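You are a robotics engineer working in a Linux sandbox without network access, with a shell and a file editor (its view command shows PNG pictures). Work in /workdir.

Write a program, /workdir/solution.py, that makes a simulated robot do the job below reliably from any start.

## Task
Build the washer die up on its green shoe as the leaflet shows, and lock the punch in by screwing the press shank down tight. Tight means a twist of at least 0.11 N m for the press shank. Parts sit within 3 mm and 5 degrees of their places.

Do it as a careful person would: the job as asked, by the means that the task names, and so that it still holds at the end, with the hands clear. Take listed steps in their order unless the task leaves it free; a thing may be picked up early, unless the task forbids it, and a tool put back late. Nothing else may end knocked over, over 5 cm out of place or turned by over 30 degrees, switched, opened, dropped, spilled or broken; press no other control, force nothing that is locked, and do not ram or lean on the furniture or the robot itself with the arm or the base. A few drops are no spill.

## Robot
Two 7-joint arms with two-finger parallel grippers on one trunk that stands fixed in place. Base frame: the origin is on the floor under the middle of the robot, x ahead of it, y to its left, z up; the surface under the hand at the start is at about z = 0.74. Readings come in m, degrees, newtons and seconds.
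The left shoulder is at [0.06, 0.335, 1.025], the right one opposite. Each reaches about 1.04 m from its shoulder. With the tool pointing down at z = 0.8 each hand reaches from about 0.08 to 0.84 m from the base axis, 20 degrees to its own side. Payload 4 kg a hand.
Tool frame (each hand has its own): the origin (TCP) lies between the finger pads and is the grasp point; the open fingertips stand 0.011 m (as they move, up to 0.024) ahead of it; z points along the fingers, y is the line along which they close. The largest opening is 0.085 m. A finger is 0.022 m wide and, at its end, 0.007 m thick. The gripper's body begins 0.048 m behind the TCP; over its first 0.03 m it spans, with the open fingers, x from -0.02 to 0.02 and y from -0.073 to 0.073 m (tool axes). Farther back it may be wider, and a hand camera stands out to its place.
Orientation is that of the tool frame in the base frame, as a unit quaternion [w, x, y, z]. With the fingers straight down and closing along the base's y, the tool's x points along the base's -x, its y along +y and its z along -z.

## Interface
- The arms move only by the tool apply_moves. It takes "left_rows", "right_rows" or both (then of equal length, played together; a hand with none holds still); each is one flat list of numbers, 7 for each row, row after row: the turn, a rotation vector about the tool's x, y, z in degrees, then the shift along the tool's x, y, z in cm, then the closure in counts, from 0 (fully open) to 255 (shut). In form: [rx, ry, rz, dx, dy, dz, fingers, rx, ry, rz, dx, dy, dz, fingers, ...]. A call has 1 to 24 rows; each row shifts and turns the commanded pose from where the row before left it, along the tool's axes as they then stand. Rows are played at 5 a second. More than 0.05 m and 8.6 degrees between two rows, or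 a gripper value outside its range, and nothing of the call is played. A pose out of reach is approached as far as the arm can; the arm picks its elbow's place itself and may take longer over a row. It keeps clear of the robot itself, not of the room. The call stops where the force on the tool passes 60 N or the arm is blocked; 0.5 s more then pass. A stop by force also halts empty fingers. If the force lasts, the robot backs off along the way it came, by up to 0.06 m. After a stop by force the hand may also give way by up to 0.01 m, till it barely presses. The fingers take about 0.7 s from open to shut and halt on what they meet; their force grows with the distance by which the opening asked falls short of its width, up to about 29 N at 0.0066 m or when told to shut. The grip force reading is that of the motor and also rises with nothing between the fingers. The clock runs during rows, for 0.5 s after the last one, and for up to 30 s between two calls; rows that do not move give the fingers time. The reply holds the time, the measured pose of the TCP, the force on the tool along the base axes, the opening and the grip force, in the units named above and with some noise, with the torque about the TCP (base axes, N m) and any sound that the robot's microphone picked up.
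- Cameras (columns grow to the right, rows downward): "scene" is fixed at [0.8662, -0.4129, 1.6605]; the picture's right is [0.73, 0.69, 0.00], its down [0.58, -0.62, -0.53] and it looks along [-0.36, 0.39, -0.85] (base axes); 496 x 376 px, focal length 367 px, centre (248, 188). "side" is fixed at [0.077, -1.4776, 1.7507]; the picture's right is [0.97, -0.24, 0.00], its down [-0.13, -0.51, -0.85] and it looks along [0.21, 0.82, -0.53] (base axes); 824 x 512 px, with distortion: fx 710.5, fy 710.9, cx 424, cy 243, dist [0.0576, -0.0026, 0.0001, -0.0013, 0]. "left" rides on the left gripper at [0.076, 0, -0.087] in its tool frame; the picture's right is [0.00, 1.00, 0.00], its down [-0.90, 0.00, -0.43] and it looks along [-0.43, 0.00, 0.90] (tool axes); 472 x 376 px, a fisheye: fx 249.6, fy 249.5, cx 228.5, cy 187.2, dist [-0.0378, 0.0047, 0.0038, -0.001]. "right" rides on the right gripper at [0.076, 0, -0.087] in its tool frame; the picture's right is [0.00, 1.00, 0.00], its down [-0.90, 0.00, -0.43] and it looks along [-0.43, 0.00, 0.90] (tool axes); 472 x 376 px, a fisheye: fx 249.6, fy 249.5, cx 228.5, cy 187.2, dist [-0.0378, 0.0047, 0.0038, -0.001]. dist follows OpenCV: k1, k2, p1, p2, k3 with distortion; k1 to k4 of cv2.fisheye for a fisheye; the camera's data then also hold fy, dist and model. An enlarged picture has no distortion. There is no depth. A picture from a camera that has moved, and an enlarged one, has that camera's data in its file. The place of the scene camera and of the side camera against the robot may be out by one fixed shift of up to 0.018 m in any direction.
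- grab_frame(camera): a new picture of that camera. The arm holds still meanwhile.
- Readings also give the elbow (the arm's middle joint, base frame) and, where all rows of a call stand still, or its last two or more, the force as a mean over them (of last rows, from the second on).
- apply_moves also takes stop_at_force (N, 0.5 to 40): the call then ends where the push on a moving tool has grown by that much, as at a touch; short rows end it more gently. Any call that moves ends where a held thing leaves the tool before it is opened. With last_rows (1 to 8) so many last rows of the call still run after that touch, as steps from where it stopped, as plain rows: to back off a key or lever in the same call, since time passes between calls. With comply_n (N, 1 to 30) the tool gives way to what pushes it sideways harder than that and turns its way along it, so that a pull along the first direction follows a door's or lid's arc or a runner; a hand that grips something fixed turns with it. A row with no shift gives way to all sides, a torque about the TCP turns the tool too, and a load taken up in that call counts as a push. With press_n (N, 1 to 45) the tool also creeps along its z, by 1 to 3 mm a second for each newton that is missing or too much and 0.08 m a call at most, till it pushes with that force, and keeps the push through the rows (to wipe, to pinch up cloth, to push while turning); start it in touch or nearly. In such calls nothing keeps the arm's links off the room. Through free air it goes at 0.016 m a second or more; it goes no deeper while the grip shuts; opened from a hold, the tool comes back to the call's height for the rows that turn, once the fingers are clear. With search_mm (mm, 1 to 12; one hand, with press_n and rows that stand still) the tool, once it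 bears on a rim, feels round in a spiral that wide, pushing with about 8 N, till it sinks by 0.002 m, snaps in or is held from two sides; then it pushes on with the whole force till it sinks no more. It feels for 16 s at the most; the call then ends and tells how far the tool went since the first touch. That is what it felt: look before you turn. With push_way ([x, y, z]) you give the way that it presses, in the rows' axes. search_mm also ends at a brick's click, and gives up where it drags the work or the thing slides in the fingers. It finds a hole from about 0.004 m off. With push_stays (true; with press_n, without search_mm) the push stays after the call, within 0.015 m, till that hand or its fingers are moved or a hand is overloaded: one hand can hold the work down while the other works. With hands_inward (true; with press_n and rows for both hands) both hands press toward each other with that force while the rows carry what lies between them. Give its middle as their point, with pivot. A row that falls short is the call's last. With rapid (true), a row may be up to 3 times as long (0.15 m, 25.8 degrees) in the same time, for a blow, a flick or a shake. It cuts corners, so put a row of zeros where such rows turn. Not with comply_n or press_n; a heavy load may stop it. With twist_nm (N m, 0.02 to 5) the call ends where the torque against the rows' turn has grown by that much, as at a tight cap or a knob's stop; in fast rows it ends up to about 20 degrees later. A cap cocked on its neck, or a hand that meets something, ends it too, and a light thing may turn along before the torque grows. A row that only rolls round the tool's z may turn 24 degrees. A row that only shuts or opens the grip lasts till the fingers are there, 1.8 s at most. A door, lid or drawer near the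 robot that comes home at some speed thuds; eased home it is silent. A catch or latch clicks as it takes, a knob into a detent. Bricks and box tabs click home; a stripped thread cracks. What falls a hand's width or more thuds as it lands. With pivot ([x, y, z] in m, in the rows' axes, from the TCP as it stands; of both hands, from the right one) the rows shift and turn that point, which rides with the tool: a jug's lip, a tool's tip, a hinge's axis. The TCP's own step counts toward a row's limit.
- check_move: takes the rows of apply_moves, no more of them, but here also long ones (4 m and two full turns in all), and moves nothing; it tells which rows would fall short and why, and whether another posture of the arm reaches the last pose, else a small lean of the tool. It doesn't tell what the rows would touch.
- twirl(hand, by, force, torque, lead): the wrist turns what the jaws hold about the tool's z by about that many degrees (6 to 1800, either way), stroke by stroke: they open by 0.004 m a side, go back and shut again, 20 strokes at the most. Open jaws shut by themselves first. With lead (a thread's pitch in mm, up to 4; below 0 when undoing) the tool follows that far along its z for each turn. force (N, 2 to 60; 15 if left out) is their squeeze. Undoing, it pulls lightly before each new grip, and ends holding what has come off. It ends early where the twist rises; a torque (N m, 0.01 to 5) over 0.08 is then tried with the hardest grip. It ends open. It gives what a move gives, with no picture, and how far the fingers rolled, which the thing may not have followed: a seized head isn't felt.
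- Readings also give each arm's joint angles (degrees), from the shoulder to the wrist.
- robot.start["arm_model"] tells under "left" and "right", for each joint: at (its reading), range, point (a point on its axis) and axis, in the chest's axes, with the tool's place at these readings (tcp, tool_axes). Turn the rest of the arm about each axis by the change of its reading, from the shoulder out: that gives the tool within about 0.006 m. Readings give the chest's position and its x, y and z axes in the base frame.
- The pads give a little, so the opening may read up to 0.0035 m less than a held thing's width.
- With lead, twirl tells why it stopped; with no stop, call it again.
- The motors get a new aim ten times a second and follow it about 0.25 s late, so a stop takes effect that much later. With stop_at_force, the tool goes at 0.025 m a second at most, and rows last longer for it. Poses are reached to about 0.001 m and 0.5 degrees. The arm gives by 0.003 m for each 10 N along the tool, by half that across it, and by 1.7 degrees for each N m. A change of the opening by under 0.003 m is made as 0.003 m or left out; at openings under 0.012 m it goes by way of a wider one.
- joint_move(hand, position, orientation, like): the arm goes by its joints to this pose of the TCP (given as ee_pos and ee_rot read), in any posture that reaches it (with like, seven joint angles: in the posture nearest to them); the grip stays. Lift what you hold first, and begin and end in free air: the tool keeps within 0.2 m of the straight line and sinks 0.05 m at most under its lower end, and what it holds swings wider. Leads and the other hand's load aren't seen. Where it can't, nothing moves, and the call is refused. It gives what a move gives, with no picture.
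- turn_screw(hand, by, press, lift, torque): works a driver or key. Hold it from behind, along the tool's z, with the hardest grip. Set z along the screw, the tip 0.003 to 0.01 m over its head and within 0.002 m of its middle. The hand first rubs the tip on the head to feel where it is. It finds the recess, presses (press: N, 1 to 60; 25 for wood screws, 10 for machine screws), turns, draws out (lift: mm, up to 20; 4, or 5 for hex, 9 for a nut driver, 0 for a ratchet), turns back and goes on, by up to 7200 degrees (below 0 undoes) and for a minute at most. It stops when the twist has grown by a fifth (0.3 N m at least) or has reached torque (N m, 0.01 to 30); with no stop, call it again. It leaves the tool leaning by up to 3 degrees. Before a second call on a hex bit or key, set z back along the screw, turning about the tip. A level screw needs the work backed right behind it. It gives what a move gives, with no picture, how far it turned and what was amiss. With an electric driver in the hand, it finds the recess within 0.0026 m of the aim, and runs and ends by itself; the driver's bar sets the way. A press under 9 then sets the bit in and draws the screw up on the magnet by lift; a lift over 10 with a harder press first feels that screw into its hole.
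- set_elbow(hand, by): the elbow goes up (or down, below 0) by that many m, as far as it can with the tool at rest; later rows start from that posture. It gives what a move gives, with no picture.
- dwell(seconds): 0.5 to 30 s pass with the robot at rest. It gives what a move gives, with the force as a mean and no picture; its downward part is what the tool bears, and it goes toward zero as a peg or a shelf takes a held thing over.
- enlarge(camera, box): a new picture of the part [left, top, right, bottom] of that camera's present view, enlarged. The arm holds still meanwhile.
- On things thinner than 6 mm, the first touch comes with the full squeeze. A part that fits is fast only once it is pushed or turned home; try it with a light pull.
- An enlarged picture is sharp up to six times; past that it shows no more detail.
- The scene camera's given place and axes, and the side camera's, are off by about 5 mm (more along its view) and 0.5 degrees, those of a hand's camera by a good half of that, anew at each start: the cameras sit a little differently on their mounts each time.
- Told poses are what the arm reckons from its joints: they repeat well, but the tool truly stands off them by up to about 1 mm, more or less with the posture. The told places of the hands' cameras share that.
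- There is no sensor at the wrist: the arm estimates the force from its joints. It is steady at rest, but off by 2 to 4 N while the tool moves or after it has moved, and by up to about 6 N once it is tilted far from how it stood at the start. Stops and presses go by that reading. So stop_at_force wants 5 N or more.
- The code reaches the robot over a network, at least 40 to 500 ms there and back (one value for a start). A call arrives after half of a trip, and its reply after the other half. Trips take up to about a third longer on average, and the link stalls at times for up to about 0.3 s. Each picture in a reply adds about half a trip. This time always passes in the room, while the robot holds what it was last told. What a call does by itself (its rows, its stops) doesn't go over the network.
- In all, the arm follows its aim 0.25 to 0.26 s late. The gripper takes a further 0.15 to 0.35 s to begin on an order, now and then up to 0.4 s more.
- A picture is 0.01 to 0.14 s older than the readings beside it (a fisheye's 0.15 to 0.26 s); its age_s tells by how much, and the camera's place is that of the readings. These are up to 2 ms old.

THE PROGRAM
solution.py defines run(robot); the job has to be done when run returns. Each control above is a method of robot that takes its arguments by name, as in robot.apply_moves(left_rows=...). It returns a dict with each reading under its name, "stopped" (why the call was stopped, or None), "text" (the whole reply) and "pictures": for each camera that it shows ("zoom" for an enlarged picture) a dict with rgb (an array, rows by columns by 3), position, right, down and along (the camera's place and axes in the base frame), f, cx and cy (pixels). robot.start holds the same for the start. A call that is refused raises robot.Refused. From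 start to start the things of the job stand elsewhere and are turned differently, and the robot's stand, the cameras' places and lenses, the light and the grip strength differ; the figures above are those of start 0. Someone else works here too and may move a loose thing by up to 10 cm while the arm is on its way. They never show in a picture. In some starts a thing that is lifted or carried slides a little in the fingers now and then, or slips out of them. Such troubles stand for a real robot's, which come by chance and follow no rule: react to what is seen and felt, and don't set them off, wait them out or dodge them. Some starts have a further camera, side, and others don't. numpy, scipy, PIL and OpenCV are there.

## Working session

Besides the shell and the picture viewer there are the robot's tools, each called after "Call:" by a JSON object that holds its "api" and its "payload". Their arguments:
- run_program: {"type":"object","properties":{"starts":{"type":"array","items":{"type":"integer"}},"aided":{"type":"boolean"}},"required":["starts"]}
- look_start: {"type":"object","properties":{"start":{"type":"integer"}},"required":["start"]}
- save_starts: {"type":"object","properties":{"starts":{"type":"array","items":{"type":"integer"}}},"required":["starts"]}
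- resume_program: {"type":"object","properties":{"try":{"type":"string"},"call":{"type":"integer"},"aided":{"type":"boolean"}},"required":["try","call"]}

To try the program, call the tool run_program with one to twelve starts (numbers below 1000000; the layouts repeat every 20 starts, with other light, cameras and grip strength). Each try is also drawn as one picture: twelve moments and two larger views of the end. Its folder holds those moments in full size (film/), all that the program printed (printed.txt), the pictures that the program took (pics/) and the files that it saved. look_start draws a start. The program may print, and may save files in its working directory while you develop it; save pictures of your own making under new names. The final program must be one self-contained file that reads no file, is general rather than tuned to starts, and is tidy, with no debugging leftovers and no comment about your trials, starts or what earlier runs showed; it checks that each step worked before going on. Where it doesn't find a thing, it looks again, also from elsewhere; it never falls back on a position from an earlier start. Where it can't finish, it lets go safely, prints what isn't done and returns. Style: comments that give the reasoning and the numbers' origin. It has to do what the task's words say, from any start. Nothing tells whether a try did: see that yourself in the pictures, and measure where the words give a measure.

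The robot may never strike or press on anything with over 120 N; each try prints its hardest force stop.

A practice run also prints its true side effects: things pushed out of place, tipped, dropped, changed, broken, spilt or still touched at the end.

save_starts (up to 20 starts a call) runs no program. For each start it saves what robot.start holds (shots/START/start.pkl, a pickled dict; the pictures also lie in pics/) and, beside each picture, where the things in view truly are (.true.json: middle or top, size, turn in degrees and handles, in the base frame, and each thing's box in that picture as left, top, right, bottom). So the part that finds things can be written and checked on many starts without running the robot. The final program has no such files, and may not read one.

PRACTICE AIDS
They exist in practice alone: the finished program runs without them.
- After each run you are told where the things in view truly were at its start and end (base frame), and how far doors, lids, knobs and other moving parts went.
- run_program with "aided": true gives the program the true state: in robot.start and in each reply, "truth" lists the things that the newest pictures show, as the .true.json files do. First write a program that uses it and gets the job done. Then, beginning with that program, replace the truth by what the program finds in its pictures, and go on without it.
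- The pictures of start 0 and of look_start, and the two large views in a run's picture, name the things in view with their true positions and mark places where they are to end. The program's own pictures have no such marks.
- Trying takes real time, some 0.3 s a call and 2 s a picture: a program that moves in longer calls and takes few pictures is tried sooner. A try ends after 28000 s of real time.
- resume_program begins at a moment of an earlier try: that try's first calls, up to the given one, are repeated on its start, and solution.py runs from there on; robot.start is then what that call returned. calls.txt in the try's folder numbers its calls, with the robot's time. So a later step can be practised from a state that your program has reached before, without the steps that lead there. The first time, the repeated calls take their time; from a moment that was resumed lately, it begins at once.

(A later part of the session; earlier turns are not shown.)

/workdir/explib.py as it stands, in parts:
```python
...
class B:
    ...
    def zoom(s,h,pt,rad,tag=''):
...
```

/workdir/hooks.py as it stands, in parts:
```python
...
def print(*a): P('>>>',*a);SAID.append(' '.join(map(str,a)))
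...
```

```bash
cd /workdir && md5sum solution.py && cat > t52.py <<'E'
import glob,cv2,numpy as np,sys
ims=[]
for d in sorted(glob.glob(f'runs/{sys.argv[1]}_start*')):
    f=sorted(glob.glob(d+'/pics/*zoom*.png'),key=lambda p:int(p.split('/')[-1].split('_')[0]))[-1]
    im=cv2.resize(cv2.imread(f),(380,380));cv2.putText(im,d[-3:],(5,22),0,.7,(0,255,255),2);ims.append(im)
cv2.imwrite('v/m.png',np.vstack([np.hstack(ims[:5]),np.hstack(ims[5:])]))
E
python3 t52.py 039; ls runs/039_start121 runs/039_start121/pics | head -20; tail -190 runs/039_start121/calls.txt | grep -v "dwell" | cut -c1-110 | head -120
```

```text
7c72e62db710f3e587755f9c17827cb7  solution.py
runs/039_start121:
calls.txt
film
film.png
pics
printed.txt
solution.py

runs/039_start121/pics:
000_left.json
000_left.png
000_right.json
000_right.png
000_scene.json
000_scene.png
000_side.json
000_side.png
006_zoom.json
006_zoom.png
009_zoom.json
378 813.7 s apply_moves
379 813.8 s check_move
380 815.1 s apply_moves
382 816.4 s enlarge
383 816.5 s check_move
384 818.6 s apply_moves
386 819.9 s enlarge
387 825.5 s check_move
388 825.6 s check_move
389 826.9 s apply_moves
390 828.9 s apply_moves
392 830.1 s enlarge
393 831.3 s apply_moves
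394 833.5 s apply_moves
395 834.9 s apply_moves
396 836.8 s apply_moves
397 839.0 s apply_moves
399 840.2 s enlarge
400 841.9 s apply_moves
401 843.3 s apply_moves
402 845.5 s apply_moves
403 862.6 s apply_moves
404 864.6 s apply_moves
406 865.8 s enlarge
407 867.8 s apply_moves
408 869.0 s apply_moves
409 871.0 s apply_moves
410 879.9 s apply_moves
411 882.5 s apply_moves
413 883.7 s enlarge
414 885.6 s apply_moves
415 887.0 s apply_moves
416 889.2 s apply_moves
417 906.3 s apply_moves
418 908.6 s apply_moves
419 913.8 s apply_moves
421 915.0 s enlarge
422 917.0 s apply_moves
423 918.4 s apply_moves
424 920.7 s apply_moves
425 921.8 s apply_moves
426 923.8 s apply_moves
427 923.9 s check_move
428 925.7 s apply_moves
430 926.9 s enlarge
431 927.0 s check_move
432 928.5 s apply_moves
434 929.8 s enlarge
435 933.4 s check_move
436 933.4 s check_move
437 934.2 s apply_moves
438 936.1 s apply_moves
440 937.4 s enlarge
441 938.6 s apply_moves
442 940.8 s apply_moves
443 942.1 s apply_moves
444 944.1 s apply_moves
445 948.9 s apply_moves
447 950.1 s enlarge
448 952.0 s apply_moves
449 953.4 s apply_moves
450 958.8 s apply_moves
451 963.6 s apply_moves
452 964.8 s apply_moves
453 966.7 s apply_moves
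454 966.9 s check_move
455 968.3 s apply_moves
457 969.5 s enlarge
458 969.7 s check_move
459 973.9 s apply_moves
461 975.1 s enlarge
462 982.8 s apply_moves
463 982.8 s check_move
464 982.9 s check_move
465 984.0 s apply_moves
466 990.2 s apply_moves
467 994.4 s apply_moves
469 995.6 s enlarge
470 996.8 s apply_moves
471 999.0 s apply_moves
472 1000.9 s apply_moves
473 1002.8 s apply_moves
474 1008.3 s apply_moves
475 1010.2 s apply_moves
477 1011.4 s enlarge
478 1013.8 s apply_moves
479 1015.0 s apply_moves
480 1017.6 s apply_moves
481 1018.8 s apply_moves
482 1020.9 s apply_moves
483 1021.0 s check_move
484 1025.9 s apply_moves
486 1027.1 s enlarge
487 1027.2 s check_move
488 1032.6 s apply_moves
489 1035.8 s apply_moves
491 1037.0 s enlarge
492 1047.3 s check_move
493 1049.0 s apply_moves
495 1050.2 s enlarge
496 1050.3 s check_move
497 1055.9 s apply_moves
498 1061.3 s apply_moves
500 1062.7 s enlarge
501 1080.0 s check_move
502 1081.7 s apply_moves
504 1082.9 s enlarge
505 1083.0 s check_move
506 1088.4 s apply_moves
507 1092.8 s apply_moves
509 1094.0 s enlarge
510 1111.5 s check_move
511 1111.6 s check_move
512 1112.4 s apply_moves
513 1117.8 s apply_moves
514 1120.2 s apply_moves
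516 1121.4 s enlarge
517 1122.6 s apply_moves
518 1124.8 s apply_moves
519 1126.6 s apply_moves
```

View /workdir/v/m.png

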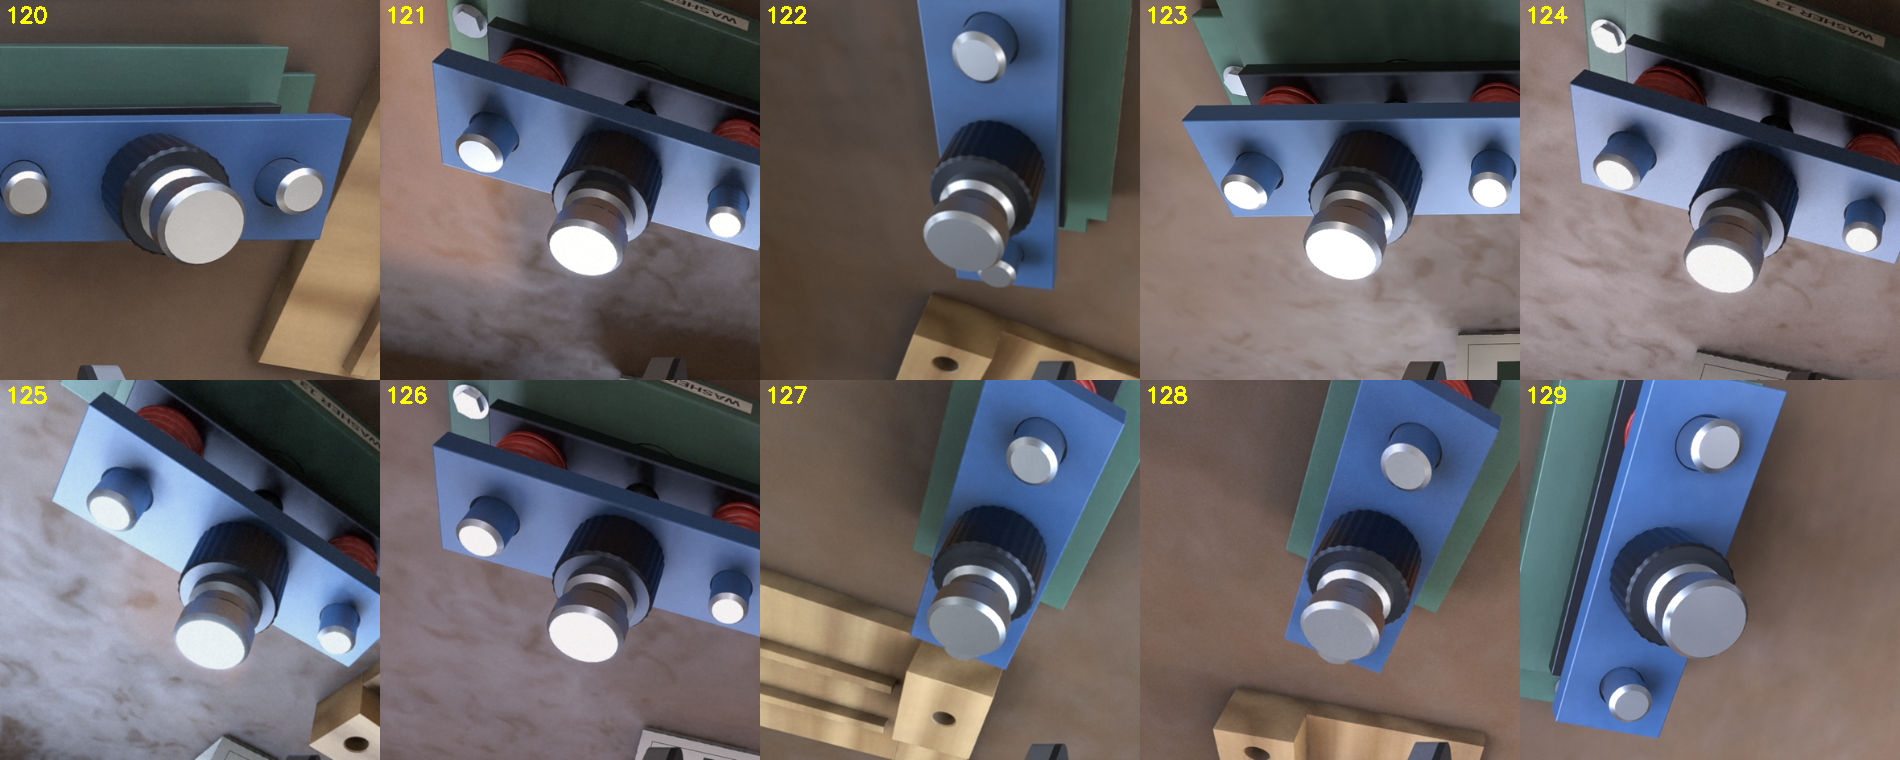

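```bash
cd /workdir && python3 - <<'E'
import cv2,numpy as np
ims=[]
for n in (392,399,406,413,421,430,440,447):
    im=cv2.resize(cv2.imread(f'runs/039_start121/pics/{n}_zoom.png'),(440,440));cv2.putText(im,str(n),(5,22),0,.7,(0,255,255),2);ims.append(im)
cv2.imwrite('v/m.png',np.vstack([np.hstack(ims[:4]),np.hstack(ims[4:])]))
E
```

```text
[ WARN:0@0.010] global loadsave.cpp:275 findDecoder imread_('runs/039_start121/pics/392_zoom.png'): can't open/read file: check file path/integrity
Traceback (most recent call last):
  File "<stdin>", line 4, in <module>
cv2.error: OpenCV(4.12.0) /io/opencv/modules/imgproc/src/resize.cpp:4208: error: (-215:Assertion failed) !ssize.empty() in function 'resize'
```

View /workdir/v/m.png

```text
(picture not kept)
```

```bash
cd /workdir && python3 - <<'E'
import cv2,numpy as np,glob
d='runs/039_start121'
calls=[int(l.split()[0]) for l in open(d+'/calls.txt') if 'enlarge' in l]
fs=sorted(glob.glob(d+'/pics/*zoom.png'),key=lambda p:int(p.split('/')[-1].split('_')[0]));print(len(calls),len(fs),fs[-30:-20])
m=dict(zip(calls[::-1],fs[::-1]));ims=[]
for n in (392,399,406,413,421,430,440,447):
    im=cv2.resize(cv2.imread(m[n]),(440,440));cv2.putText(im,str(n),(5,22),0,.7,(0,255,255),2);ims.append(im)
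cv2.imwrite('v/m.png',np.vstack([np.hstack(ims[:4]),np.hstack(ims[4:])]))
E
```

```text
97 97 ['runs/039_start121/pics/416_zoom.png', 'runs/039_start121/pics/426_zoom.png', 'runs/039_start121/pics/430_zoom.png', 'runs/039_start121/pics/436_zoom.png', 'runs/039_start121/pics/444_zoom.png', 'runs/039_start121/pics/451_zoom.png', 'runs/039_start121/pics/459_zoom.png', 'runs/039_start121/pics/467_zoom.png', 'runs/039_start121/pics/476_zoom.png', 'runs/039_start121/pics/481_zoom.png']
```

View /workdir/v/m.png

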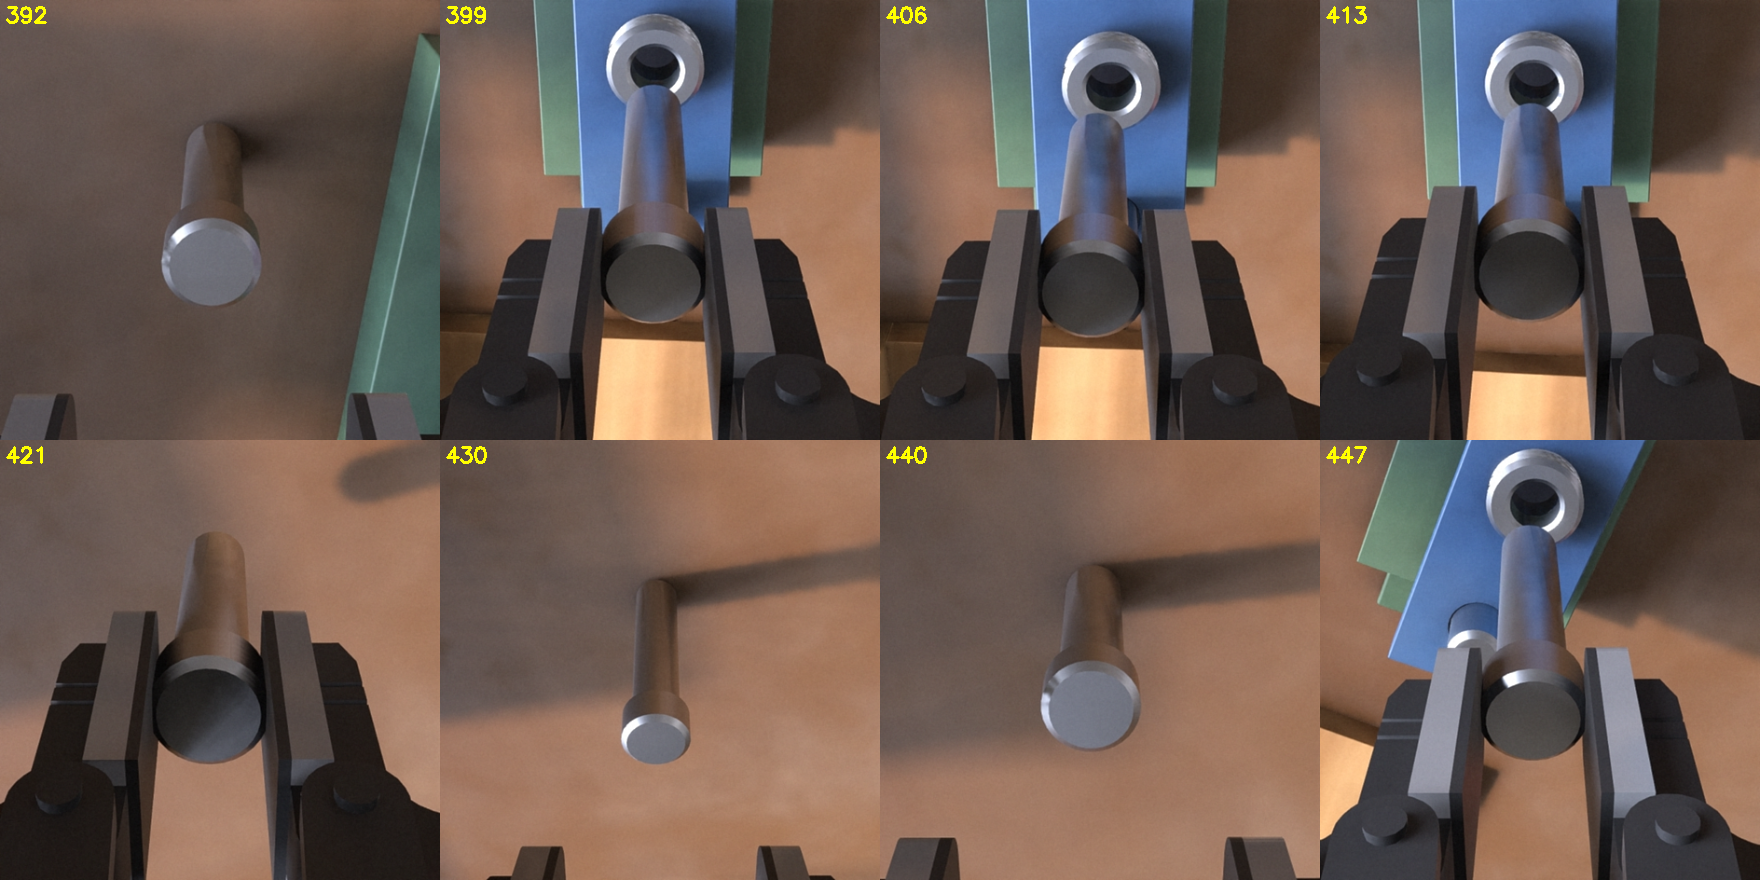

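Call:
{"api": "run_program", "payload": {"starts": [130,131,132,133,134,135,136,137,138,139]}}

```text
start 130: the program ran to its end; ended at 1048 s after 486 calls; force stops 0; side effects: none; picture: runs/040_start130/film.png
truly, at the start (base frame, m): guide pillar middle [0.514, 0.285, 0.801], turned -105.0 degrees; die spring middle [0.607, 0.137, 0.756], turned -128.0 degrees; guide pillar middle [0.492, 0.2, 0.801], turned -105.0 degrees; die spring middle [0.346, -0.048, 0.756], turned 82.0 degrees; die ring middle [0.295, 0.128, 0.75], turned -66.0 degrees; stripper plate middle [0.368, -0.32, 0.768], turned -62.0 degrees; punch plate middle [0.432, -0.286, 0.774], turned -62.0 degrees; piercing punch middle [0.578, -0.045, 0.774], turned 154.0 degrees; press shank middle [0.419, -0.115, 0.758], turned 3.0 degrees; pillar holder middle [0.439, 0.259, 0.76], turned -105.0 degrees; plate holder middle [0.432, -0.286, 0.762], turned -62.0 degrees; washer die leaflet middle [0.775, 0.296, 0.873], turned -89.0 degrees
truly, at the end (base frame, m): guide pillar middle [0.475, 0.046, 0.796], turned -144.0 degrees; die spring middle [0.474, 0.045, 0.803], turned -102.0 degrees; guide pillar middle [0.475, -0.046, 0.796], turned -180.0 degrees; die spring middle [0.475, -0.046, 0.803], turned -84.0 degrees; die ring middle [0.475, 0.0, 0.767], turned -13.0 degrees; stripper plate middle [0.475, 0.0, 0.782], turned -89.0 degrees; punch plate middle [0.474, 0.0, 0.83], turned 90.0 degrees; piercing punch middle [0.475, 0.0, 0.818], turned 146.0 degrees; press shank middle [0.474, 0.0, 0.856], turned 42.0 degrees; plate holder middle [0.432, -0.286, 0.762], turned -62.0 degrees; pillar holder middle [0.439, 0.259, 0.76], turned -105.0 degrees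; washer die leaflet middle [0.775, 0.296, 0.873], turned -89.0 degrees
The washer die is built up and its press shank is tight.

start 131: the program ran to its end; ended at 1000 s after 514 calls; force stops 0; side effects: none; picture: runs/040_start131/film.png
truly, at the start (base frame, m): guide pillar middle [0.515, 0.395, 0.801], turned -66.0 degrees; die spring middle [0.476, 0.315, 0.77], turned -151.0 degrees; guide pillar middle [0.551, 0.315, 0.801], turned -66.0 degrees; die spring middle [0.485, 0.047, 0.756], turned -117.0 degrees; die ring middle [0.261, 0.133, 0.75], turned -178.0 degrees; stripper plate middle [0.295, -0.141, 0.768], turned -101.0 degrees; punch plate middle [0.366, -0.155, 0.774], turned -101.0 degrees; piercing punch middle [0.599, -0.252, 0.774], turned -70.0 degrees; press shank middle [0.411, -0.264, 0.762], turned -100.0 degrees; pillar holder middle [0.473, 0.328, 0.76], turned -66.0 degrees; plate holder middle [0.366, -0.155, 0.762], turned -101.0 degrees; washer die leaflet middle [0.751, 0.179, 0.873], turned -76.0 degrees
truly, at the end (base frame, m): guide pillar middle [0.425, 0.096, 0.796], turned -29.0 degrees; die spring middle [0.425, 0.095, 0.803], turned 77.0 degrees; guide pillar middle [0.425, 0.004, 0.796], turned -112.0 degrees; die spring middle [0.425, 0.004, 0.803], turned -7.0 degrees; die ring middle [0.425, 0.05, 0.767], turned 103.0 degrees; stripper plate middle [0.425, 0.05, 0.782], turned -89.0 degrees; punch plate middle [0.425, 0.05, 0.83], turned -90.0 degrees; piercing punch middle [0.425, 0.05, 0.818], turned 97.0 degrees; press shank middle [0.425, 0.05, 0.856], turned -149.0 degrees; pillar holder middle [0.473, 0.328, 0.76], turned -66.0 degrees; plate holder middle [0.366, -0.155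, 0.762], turned -101.0 degrees
Trying again: the fingers shut to 0 mm on a part 29 mm wide.
The washer die is built up and its press shank is tight.

start 132: the program ran to its end; ended at 1120 s after 477 calls; force stops 0; side effects: none; picture: runs/040_start132/film.png
truly, at the start (base frame, m): guide pillar middle [0.611, 0.269, 0.801], turned -97.0 degrees; die spring middle [0.334, 0.033, 0.756], turned -175.0 degrees; guide pillar middle [0.6, 0.182, 0.801], turned -97.0 degrees; die spring middle [0.308, 0.081, 0.756], turned -166.0 degrees; die ring middle [0.571, 0.054, 0.75], turned 54.0 degrees; stripper plate middle [0.347, -0.234, 0.768], turned -68.0 degrees; punch plate middle [0.414, -0.207, 0.774], turned -68.0 degrees; piercing punch middle [0.525, -0.049, 0.774], turned -168.0 degrees; press shank middle [0.593, -0.192, 0.758], turned -84.0 degrees; plate holder middle [0.414, -0.207, 0.762], turned -68.0 degrees; pillar holder middle [0.54, 0.233, 0.76], turned -97.0 degrees; washer die leaflet middle [0.827, 0.288, 0.873], turned -92.0 degrees
truly, at the end (base frame, m): guide pillar middle [0.474, 0.096, 0.796], turned 126.0 degrees; die spring middle [0.475, 0.004, 0.803], turned 103.0 degrees; guide pillar middle [0.475, 0.004, 0.796], turned -22.0 degrees; die spring middle [0.474, 0.095, 0.803], turned 101.0 degrees; die ring middle [0.475, 0.05, 0.767], turned -132.0 degrees; stripper plate middle [0.475, 0.05, 0.782], turned -89.0 degrees; punch plate middle [0.475, 0.05, 0.83], turned -89.0 degrees; piercing punch middle [0.475, 0.05, 0.818], turned -152.0 degrees; press shank middle [0.475, 0.05, 0.856], turned -131.0 degrees; pillar holder middle [0.54, 0.233, 0.76], turned -97.0 degrees; plate holder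 middle [0.414, -0.207, 0.762], turned -68.0 degrees
The washer die is built up and its press shank is tight.

start 133: the program ran to its end; ended at 1101 s after 498 calls; force stops 0; side effects: none; picture: runs/040_start133/film.png
truly, at the start (base frame, m): guide pillar middle [0.407, 0.229, 0.801], turned -79.0 degrees; die spring middle [0.589, 0.087, 0.756], turned 70.0 degrees; guide pillar middle [0.424, 0.143, 0.801], turned -79.0 degrees; die spring middle [0.262, 0.044, 0.756], turned -86.0 degrees; die ring middle [0.559, 0.167, 0.75], turned -124.0 degrees; stripper plate middle [0.327, -0.306, 0.768], turned -90.0 degrees; punch plate middle [0.399, -0.306, 0.774], turned -90.0 degrees; piercing punch middle [0.539, -0.194, 0.774], turned -179.0 degrees; press shank middle [0.523, -0.271, 0.758], turned 92.0 degrees; pillar holder middle [0.351, 0.174, 0.76], turned -79.0 degrees; washer die leaflet middle [0.756, 0.123, 0.873], turned -89.0 degrees; plate holder middle [0.399, -0.306, 0.762], turned -90.0 degrees
truly, at the end (base frame, m): guide pillar middle [0.425, -0.004, 0.796], turned -99.0 degrees; die spring middle [0.424, -0.004, 0.803], turned -16.0 degrees; guide pillar middle [0.425, -0.096, 0.796], turned 57.0 degrees; die spring middle [0.426, -0.096, 0.803], turned 30.0 degrees; die ring middle [0.425, -0.05, 0.767], turned 8.0 degrees; stripper plate middle [0.425, -0.05, 0.782], turned -90.0 degrees; punch plate middle [0.425, -0.05, 0.83], turned -90.0 degrees; piercing punch middle [0.425, -0.05, 0.818], turned -61.0 degrees; press shank middle [0.425, -0.05, 0.856], turned -4.0 degrees; plate holder middle [0.399, -0.306, 0.762], turned -90.0 degrees; pillar holder middle [0.351, 0.173, 0.76], turned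 -79.0 degrees
The washer die is built up and its press shank is tight.

start 134: the program ran to its end; ended at 1303 s after 589 calls; force stops 0; side effects: none; picture: runs/040_start134/film.png
truly, at the start (base frame, m): guide pillar middle [0.416, 0.158, 0.801], turned -94.0 degrees; die spring middle [0.533, 0.223, 0.756], turned 75.0 degrees; guide pillar middle [0.409, 0.071, 0.801], turned -94.0 degrees; die spring middle [0.263, -0.135, 0.756], turned 11.0 degrees; die ring middle [0.478, 0.001, 0.755], turned -72.0 degrees; stripper plate middle [0.314, -0.357, 0.768], turned -90.0 degrees; punch plate middle [0.386, -0.357, 0.774], turned -90.0 degrees; piercing punch middle [0.52, -0.371, 0.774], turned 103.0 degrees; press shank middle [0.526, -0.49, 0.758], turned -32.0 degrees; pillar holder middle [0.346, 0.119, 0.76], turned -94.0 degrees; plate holder middle [0.386, -0.357, 0.762], turned -90.0 degrees
truly, at the end (base frame, m): guide pillar middle [0.425, -0.054, 0.796], turned 55.0 degrees; die spring middle [0.425, -0.055, 0.803], turned 17.0 degrees; guide pillar middle [0.425, -0.146, 0.796], turned -120.0 degrees; die spring middle [0.426, -0.146, 0.803], turned 36.0 degrees; die ring middle [0.425, -0.1, 0.767], turned -158.0 degrees; stripper plate middle [0.425, -0.1, 0.782], turned -89.0 degrees; punch plate middle [0.425, -0.1, 0.83], turned -89.0 degrees; piercing punch middle [0.425, -0.1, 0.818], turned 99.0 degrees; press shank middle [0.425, -0.1, 0.856], turned -56.0 degrees; plate holder middle [0.386, -0.357, 0.762], turned -90.0 degrees; red t-shirt middle [0.454, 0.776, 0.781], its own corners (two of the hem, then the upper outer ends) [[0.319, 0.82, 0.742], [0.455, 0.794, 0.741], [0.369, 0.7, 0.743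], [0.385, 0.855, 0.741]], the middle of its top edge [0.594, 0.767, 0.749], 13% lying open
Trying again: the press shank is no longer where it was.
The washer die is built up and its press shank is tight.

start 135: the program ran to its end; ended at 1147 s after 469 calls; force stops 0; side effects: none; picture: runs/040_start135/film.png
truly, at the start (base frame, m): guide pillar middle [0.556, 0.252, 0.801], turned -95.0 degrees; die spring middle [0.65, 0.243, 0.756], turned -34.0 degrees; guide pillar middle [0.548, 0.164, 0.801], turned -95.0 degrees; die spring middle [0.644, -0.086, 0.756], turned -153.0 degrees; die ring middle [0.6, 0.064, 0.75], turned -28.0 degrees; stripper plate middle [0.404, -0.226, 0.768], turned -112.0 degrees; punch plate middle [0.471, -0.253, 0.774], turned -112.0 degrees; piercing punch middle [0.75, -0.235, 0.774], turned -1.0 degrees; press shank middle [0.646, -0.401, 0.758], turned 154.0 degrees; plate holder middle [0.471, -0.253, 0.762], turned -112.0 degrees; pillar holder middle [0.486, 0.214, 0.76], turned -95.0 degrees
truly, at the end (base frame, m): guide pillar middle [0.525, -0.004, 0.796], turned -120.0 degrees; die spring middle [0.525, -0.004, 0.803], turned -58.0 degrees; guide pillar middle [0.525, -0.096, 0.796], turned -160.0 degrees; die spring middle [0.525, -0.095, 0.803], turned -111.0 degrees; die ring middle [0.525, -0.05, 0.767], turned -29.0 degrees; stripper plate middle [0.525, -0.05, 0.782], turned -89.0 degrees; punch plate middle [0.525, -0.05, 0.83], turned -90.0 degrees; piercing punch middle [0.525, -0.05, 0.818], turned -55.0 degrees; press shank middle [0.525, -0.05, 0.856], turned -54.0 degrees; plate holder middle [0.471, -0.253, 0.762], turned -112.0 degrees; pillar holder middle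 [0.486, 0.214, 0.76], turned -95.0 degrees
The washer die is built up and its press shank is tight.

start 136: the program ran to its end; ended at 1060 s after 500 calls; force stops 0; side effects: none; picture: runs/040_start136/film.png
truly, at the start (base frame, m): guide pillar middle [0.694, 0.11, 0.801], turned -128.0 degrees; die spring middle [0.446, -0.108, 0.756], turned 170.0 degrees; guide pillar middle [0.64, 0.041, 0.801], turned -128.0 degrees; die spring middle [0.385, 0.005, 0.756], turned 125.0 degrees; die ring middle [0.623, 0.183, 0.764], turned 88.0 degrees; stripper plate middle [0.44, -0.224, 0.768], turned -128.0 degrees; punch plate middle [0.497, -0.268, 0.774], turned -128.0 degrees; piercing punch middle [0.646, -0.09, 0.774], turned 18.0 degrees; press shank middle [0.585, -0.207, 0.758], turned 174.0 degrees; pillar holder middle [0.615, 0.117, 0.76], turned -128.0 degrees; plate holder middle [0.497, -0.268, 0.762], turned -128.0 degrees; washer die leaflet middle [0.873, 0.12, 0.873], turned -83.0 degrees
truly, at the end (base frame, m): guide pillar middle [0.525, -0.004, 0.796], turned 117.0 degrees; die spring middle [0.526, -0.096, 0.803], turned -166.0 degrees; guide pillar middle [0.525, -0.096, 0.796], turned 169.0 degrees; die spring middle [0.524, -0.004, 0.803], turned 151.0 degrees; die ring middle [0.525, -0.05, 0.767], turned 58.0 degrees; stripper plate middle [0.525, -0.05, 0.782], turned -89.0 degrees; punch plate middle [0.525, -0.05, 0.83], turned -89.0 degrees; piercing punch middle [0.525, -0.05, 0.818], turned 43.0 degrees; press shank middle [0.525, -0.05, 0.856], turned -112.0 degrees; plate holder middle [0.497, -0.268, 0.762], turned -128.0 degrees
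The washer die is built up and its press shank is tight.

start 137: the program ran to its end; ended at 1286 s after 587 calls; force stops 0; side effects: none; picture: runs/040_start137/film.png
truly, at the start (base frame, m): guide pillar middle [0.656, 0.389, 0.801], turned -97.0 degrees; die spring middle [0.705, 0.117, 0.756], turned -137.0 degrees; guide pillar middle [0.646, 0.301, 0.801], turned -97.0 degrees; die spring middle [0.555, -0.021, 0.756], turned -93.0 degrees; die ring middle [0.515, 0.441, 0.756], turned -139.0 degrees; stripper plate middle [0.447, -0.159, 0.768], turned -80.0 degrees; punch plate middle [0.518, -0.146, 0.774], turned -80.0 degrees; piercing punch middle [0.797, -0.034, 0.774], turned -31.0 degrees; press shank middle [0.735, -0.157, 0.758], turned 7.0 degrees; plate holder middle [0.518, -0.146, 0.762], turned -80.0 degrees; pillar holder middle [0.586, 0.353, 0.76], turned -97.0 degrees
truly, at the end (base frame, m): guide pillar middle [0.575, 0.146, 0.796], turned -45.0 degrees; die spring middle [0.575, 0.146, 0.803], turned -10.0 degrees; guide pillar middle [0.575, 0.054, 0.796], turned 158.0 degrees; die spring middle [0.575, 0.054, 0.803], turned -127.0 degrees; die ring middle [0.575, 0.1, 0.767], turned 63.0 degrees; stripper plate middle [0.575, 0.1, 0.782], turned -89.0 degrees; punch plate middle [0.575, 0.1, 0.83], turned -91.0 degrees; piercing punch middle [0.575, 0.1, 0.818], turned 125.0 degrees; press shank middle [0.575, 0.1, 0.856], turned -82.0 degrees; pillar holder middle [0.586, 0.353, 0.76], turned -97.0 degrees
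Trying again: the part slipped out of the fingers.
Trying again: the part slipped out of the fingers.
Trying again: the part slipped out of the fingers.
The washer die is built up and its press shank is tight.

start 138: the program ran to its end; ended at 1166 s after 506 calls; force stops 0; side effects: none; picture: runs/040_start138/film.png
truly, at the start (base frame, m): guide pillar middle [0.536, 0.224, 0.801], turned -120.0 degrees; die spring middle [0.559, 0.082, 0.756], turned -99.0 degrees; guide pillar middle [0.492, 0.148, 0.801], turned -120.0 degrees; die spring middle [0.504, 0.09, 0.756], turned 171.0 degrees; die ring middle [0.261, 0.078, 0.75], turned -142.0 degrees; stripper plate middle [0.311, -0.22, 0.768], turned -120.0 degrees; punch plate middle [0.373, -0.256, 0.774], turned -120.0 degrees; piercing punch middle [0.49, -0.129, 0.748], turned -130.0 degrees; press shank middle [0.569, -0.142, 0.758], turned -116.0 degrees; plate holder middle [0.373, -0.256, 0.762], turned -120.0 degrees; pillar holder middle [0.457, 0.218, 0.76], turned -120.0 degrees; washer die leaflet middle [0.759, 0.274, 0.873], turned -101.0 degrees
truly, at the end (base frame, m): guide pillar middle [0.425, 0.046, 0.796], turned 112.0 degrees; die spring middle [0.425, 0.046, 0.803], turned -58.0 degrees; guide pillar middle [0.425, -0.046, 0.796], turned 176.0 degrees; die spring middle [0.425, -0.045, 0.803], turned 102.0 degrees; die ring middle [0.425, 0.0, 0.767], turned -80.0 degrees; stripper plate middle [0.425, 0.0, 0.782], turned -90.0 degrees; punch plate middle [0.425, 0.0, 0.83], turned -90.0 degrees; piercing punch middle [0.425, 0.0, 0.818], turned -9.0 degrees; press shank middle [0.425, 0.0, 0.856], turned 69.0 degrees; plate holder middle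 [0.373, -0.256, 0.762], turned -120.0 degrees; pillar holder middle [0.457, 0.218, 0.76], turned -120.0 degrees; washer die leaflet middle [0.759, 0.274, 0.873], turned -101.0 degrees
The washer die is built up and its press shank is tight.

start 139: the program ran to its end; ended at 1126 s after 498 calls; force stops 0; side effects: none; picture: runs/040_start139/film.png
truly, at the start (base frame, m): guide pillar middle [0.6, 0.175, 0.801], turned -99.0 degrees; die spring middle [0.351, 0.005, 0.756], turned -25.0 degrees; guide pillar middle [0.586, 0.088, 0.801], turned -99.0 degrees; die spring middle [0.636, -0.066, 0.756], turned -46.0 degrees; die ring middle [0.681, 0.131, 0.75], turned 53.0 degrees; stripper plate middle [0.438, -0.337, 0.768], turned -83.0 degrees; punch plate middle [0.51, -0.328, 0.774], turned -83.0 degrees; piercing punch middle [0.549, -0.211, 0.774], turned 8.0 degrees; press shank middle [0.648, -0.375, 0.758], turned -148.0 degrees; plate holder middle [0.51, -0.328, 0.762], turned -83.0 degrees; pillar holder middle [0.528, 0.142, 0.76], turned -99.0 degrees
truly, at the end (base frame, m): guide pillar middle [0.524, -0.004, 0.796], turned -130.0 degrees; die spring middle [0.524, -0.003, 0.803], turned -18.0 degrees; guide pillar middle [0.526, -0.096, 0.796], turned -73.0 degrees; die spring middle [0.526, -0.095, 0.803], turned -123.0 degrees; die ring middle [0.525, -0.049, 0.767], turned 45.0 degrees; stripper plate middle [0.525, -0.05, 0.782], turned -89.0 degrees; punch plate middle [0.525, -0.05, 0.83], turned -89.0 degrees; piercing punch middle [0.525, -0.05, 0.818], turned -116.0 degrees; press shank middle [0.525, -0.05, 0.856], turned -99.0 degrees; plate holder middle [0.51, -0.328, 0.762], turned -83.0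 degrees
Trying again: the part slipped out of the fingers.
Trying again: the arm fell short.
The washer die is built up and its press shank is tight.
```

```bash
cd /workdir && md5sum solution.py runs/039_start120/solution.py runs/040_start139/solution.py && python3 t52.py 040 && cat runs/039_*/printed.txt runs/040_*/printed.txt | sort | uniq -c; grep -l slipped runs/039_*/printed.txt runs/040_*/printed.txt | wc -l; grep -n -i -E "#.*\b(start|starts|trial|trials|run|runs|earlier run)\b" solution.py
```

```text
7c72e62db710f3e587755f9c17827cb7  solution.py
7c72e62db710f3e587755f9c17827cb7  runs/039_start120/solution.py
7c72e62db710f3e587755f9c17827cb7  runs/040_start139/solution.py
     20 The washer die is built up and its press shank is tight.
      1 Trying again: the arm fell short.
      1 Trying again: the fingers shut to 0 mm on a part 29 mm wide.
     10 Trying again: the part slipped out of the fingers.
      1 Trying again: the piercing punch won't go in.
      1 Trying again: the press shank is no longer where it was.
6
1619:            # The thread takes four turns, and up to one more to find its start.
```

View /workdir/v/m.png

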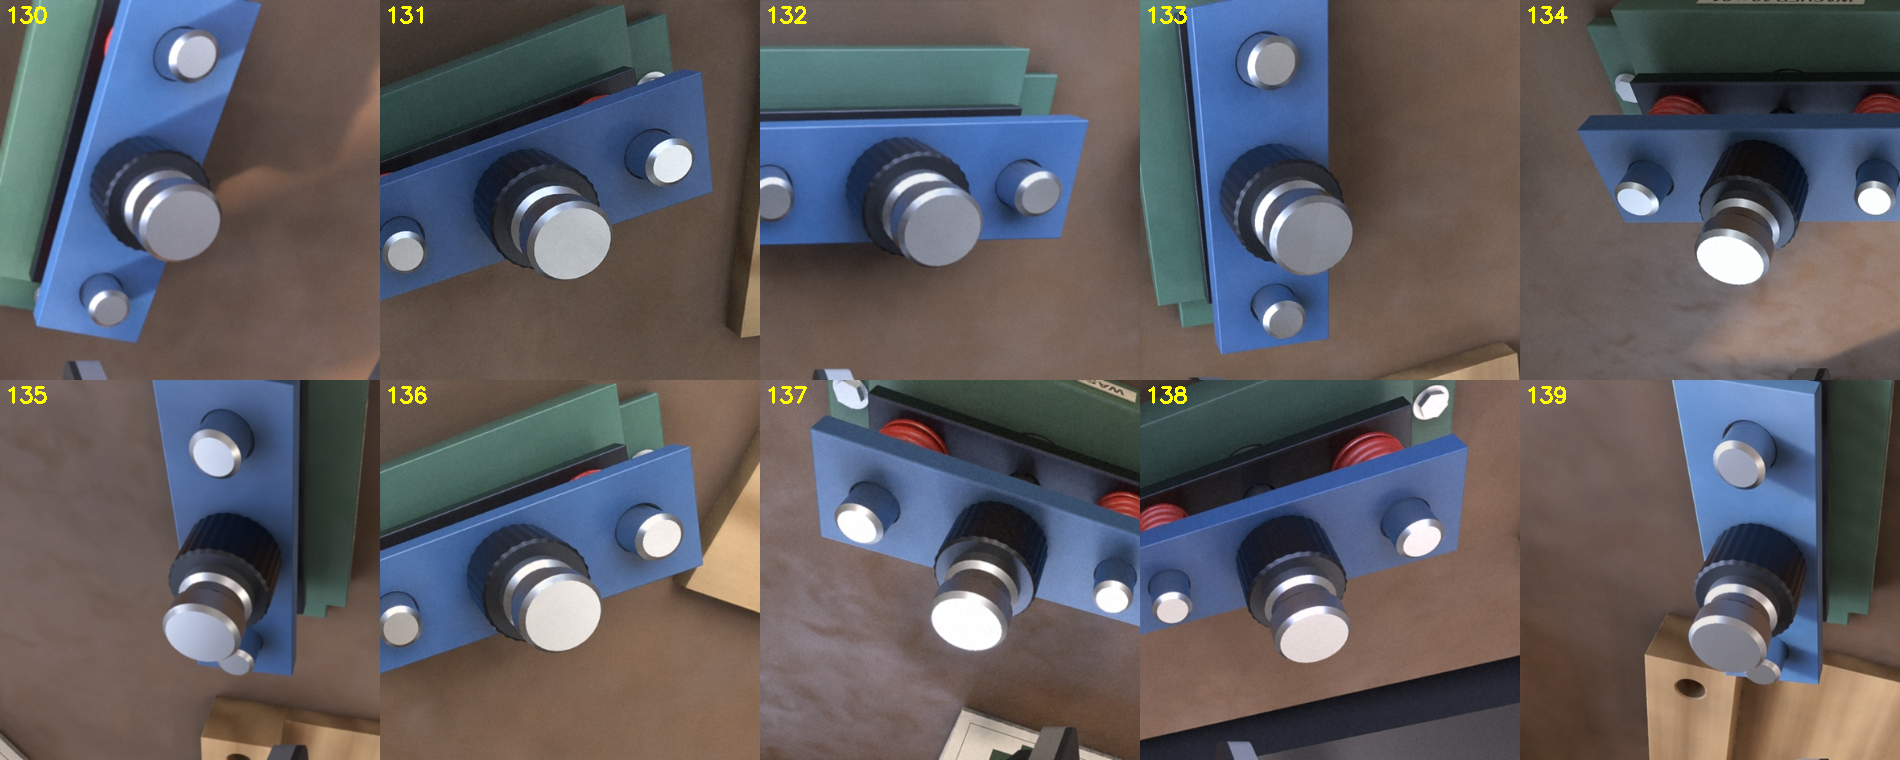

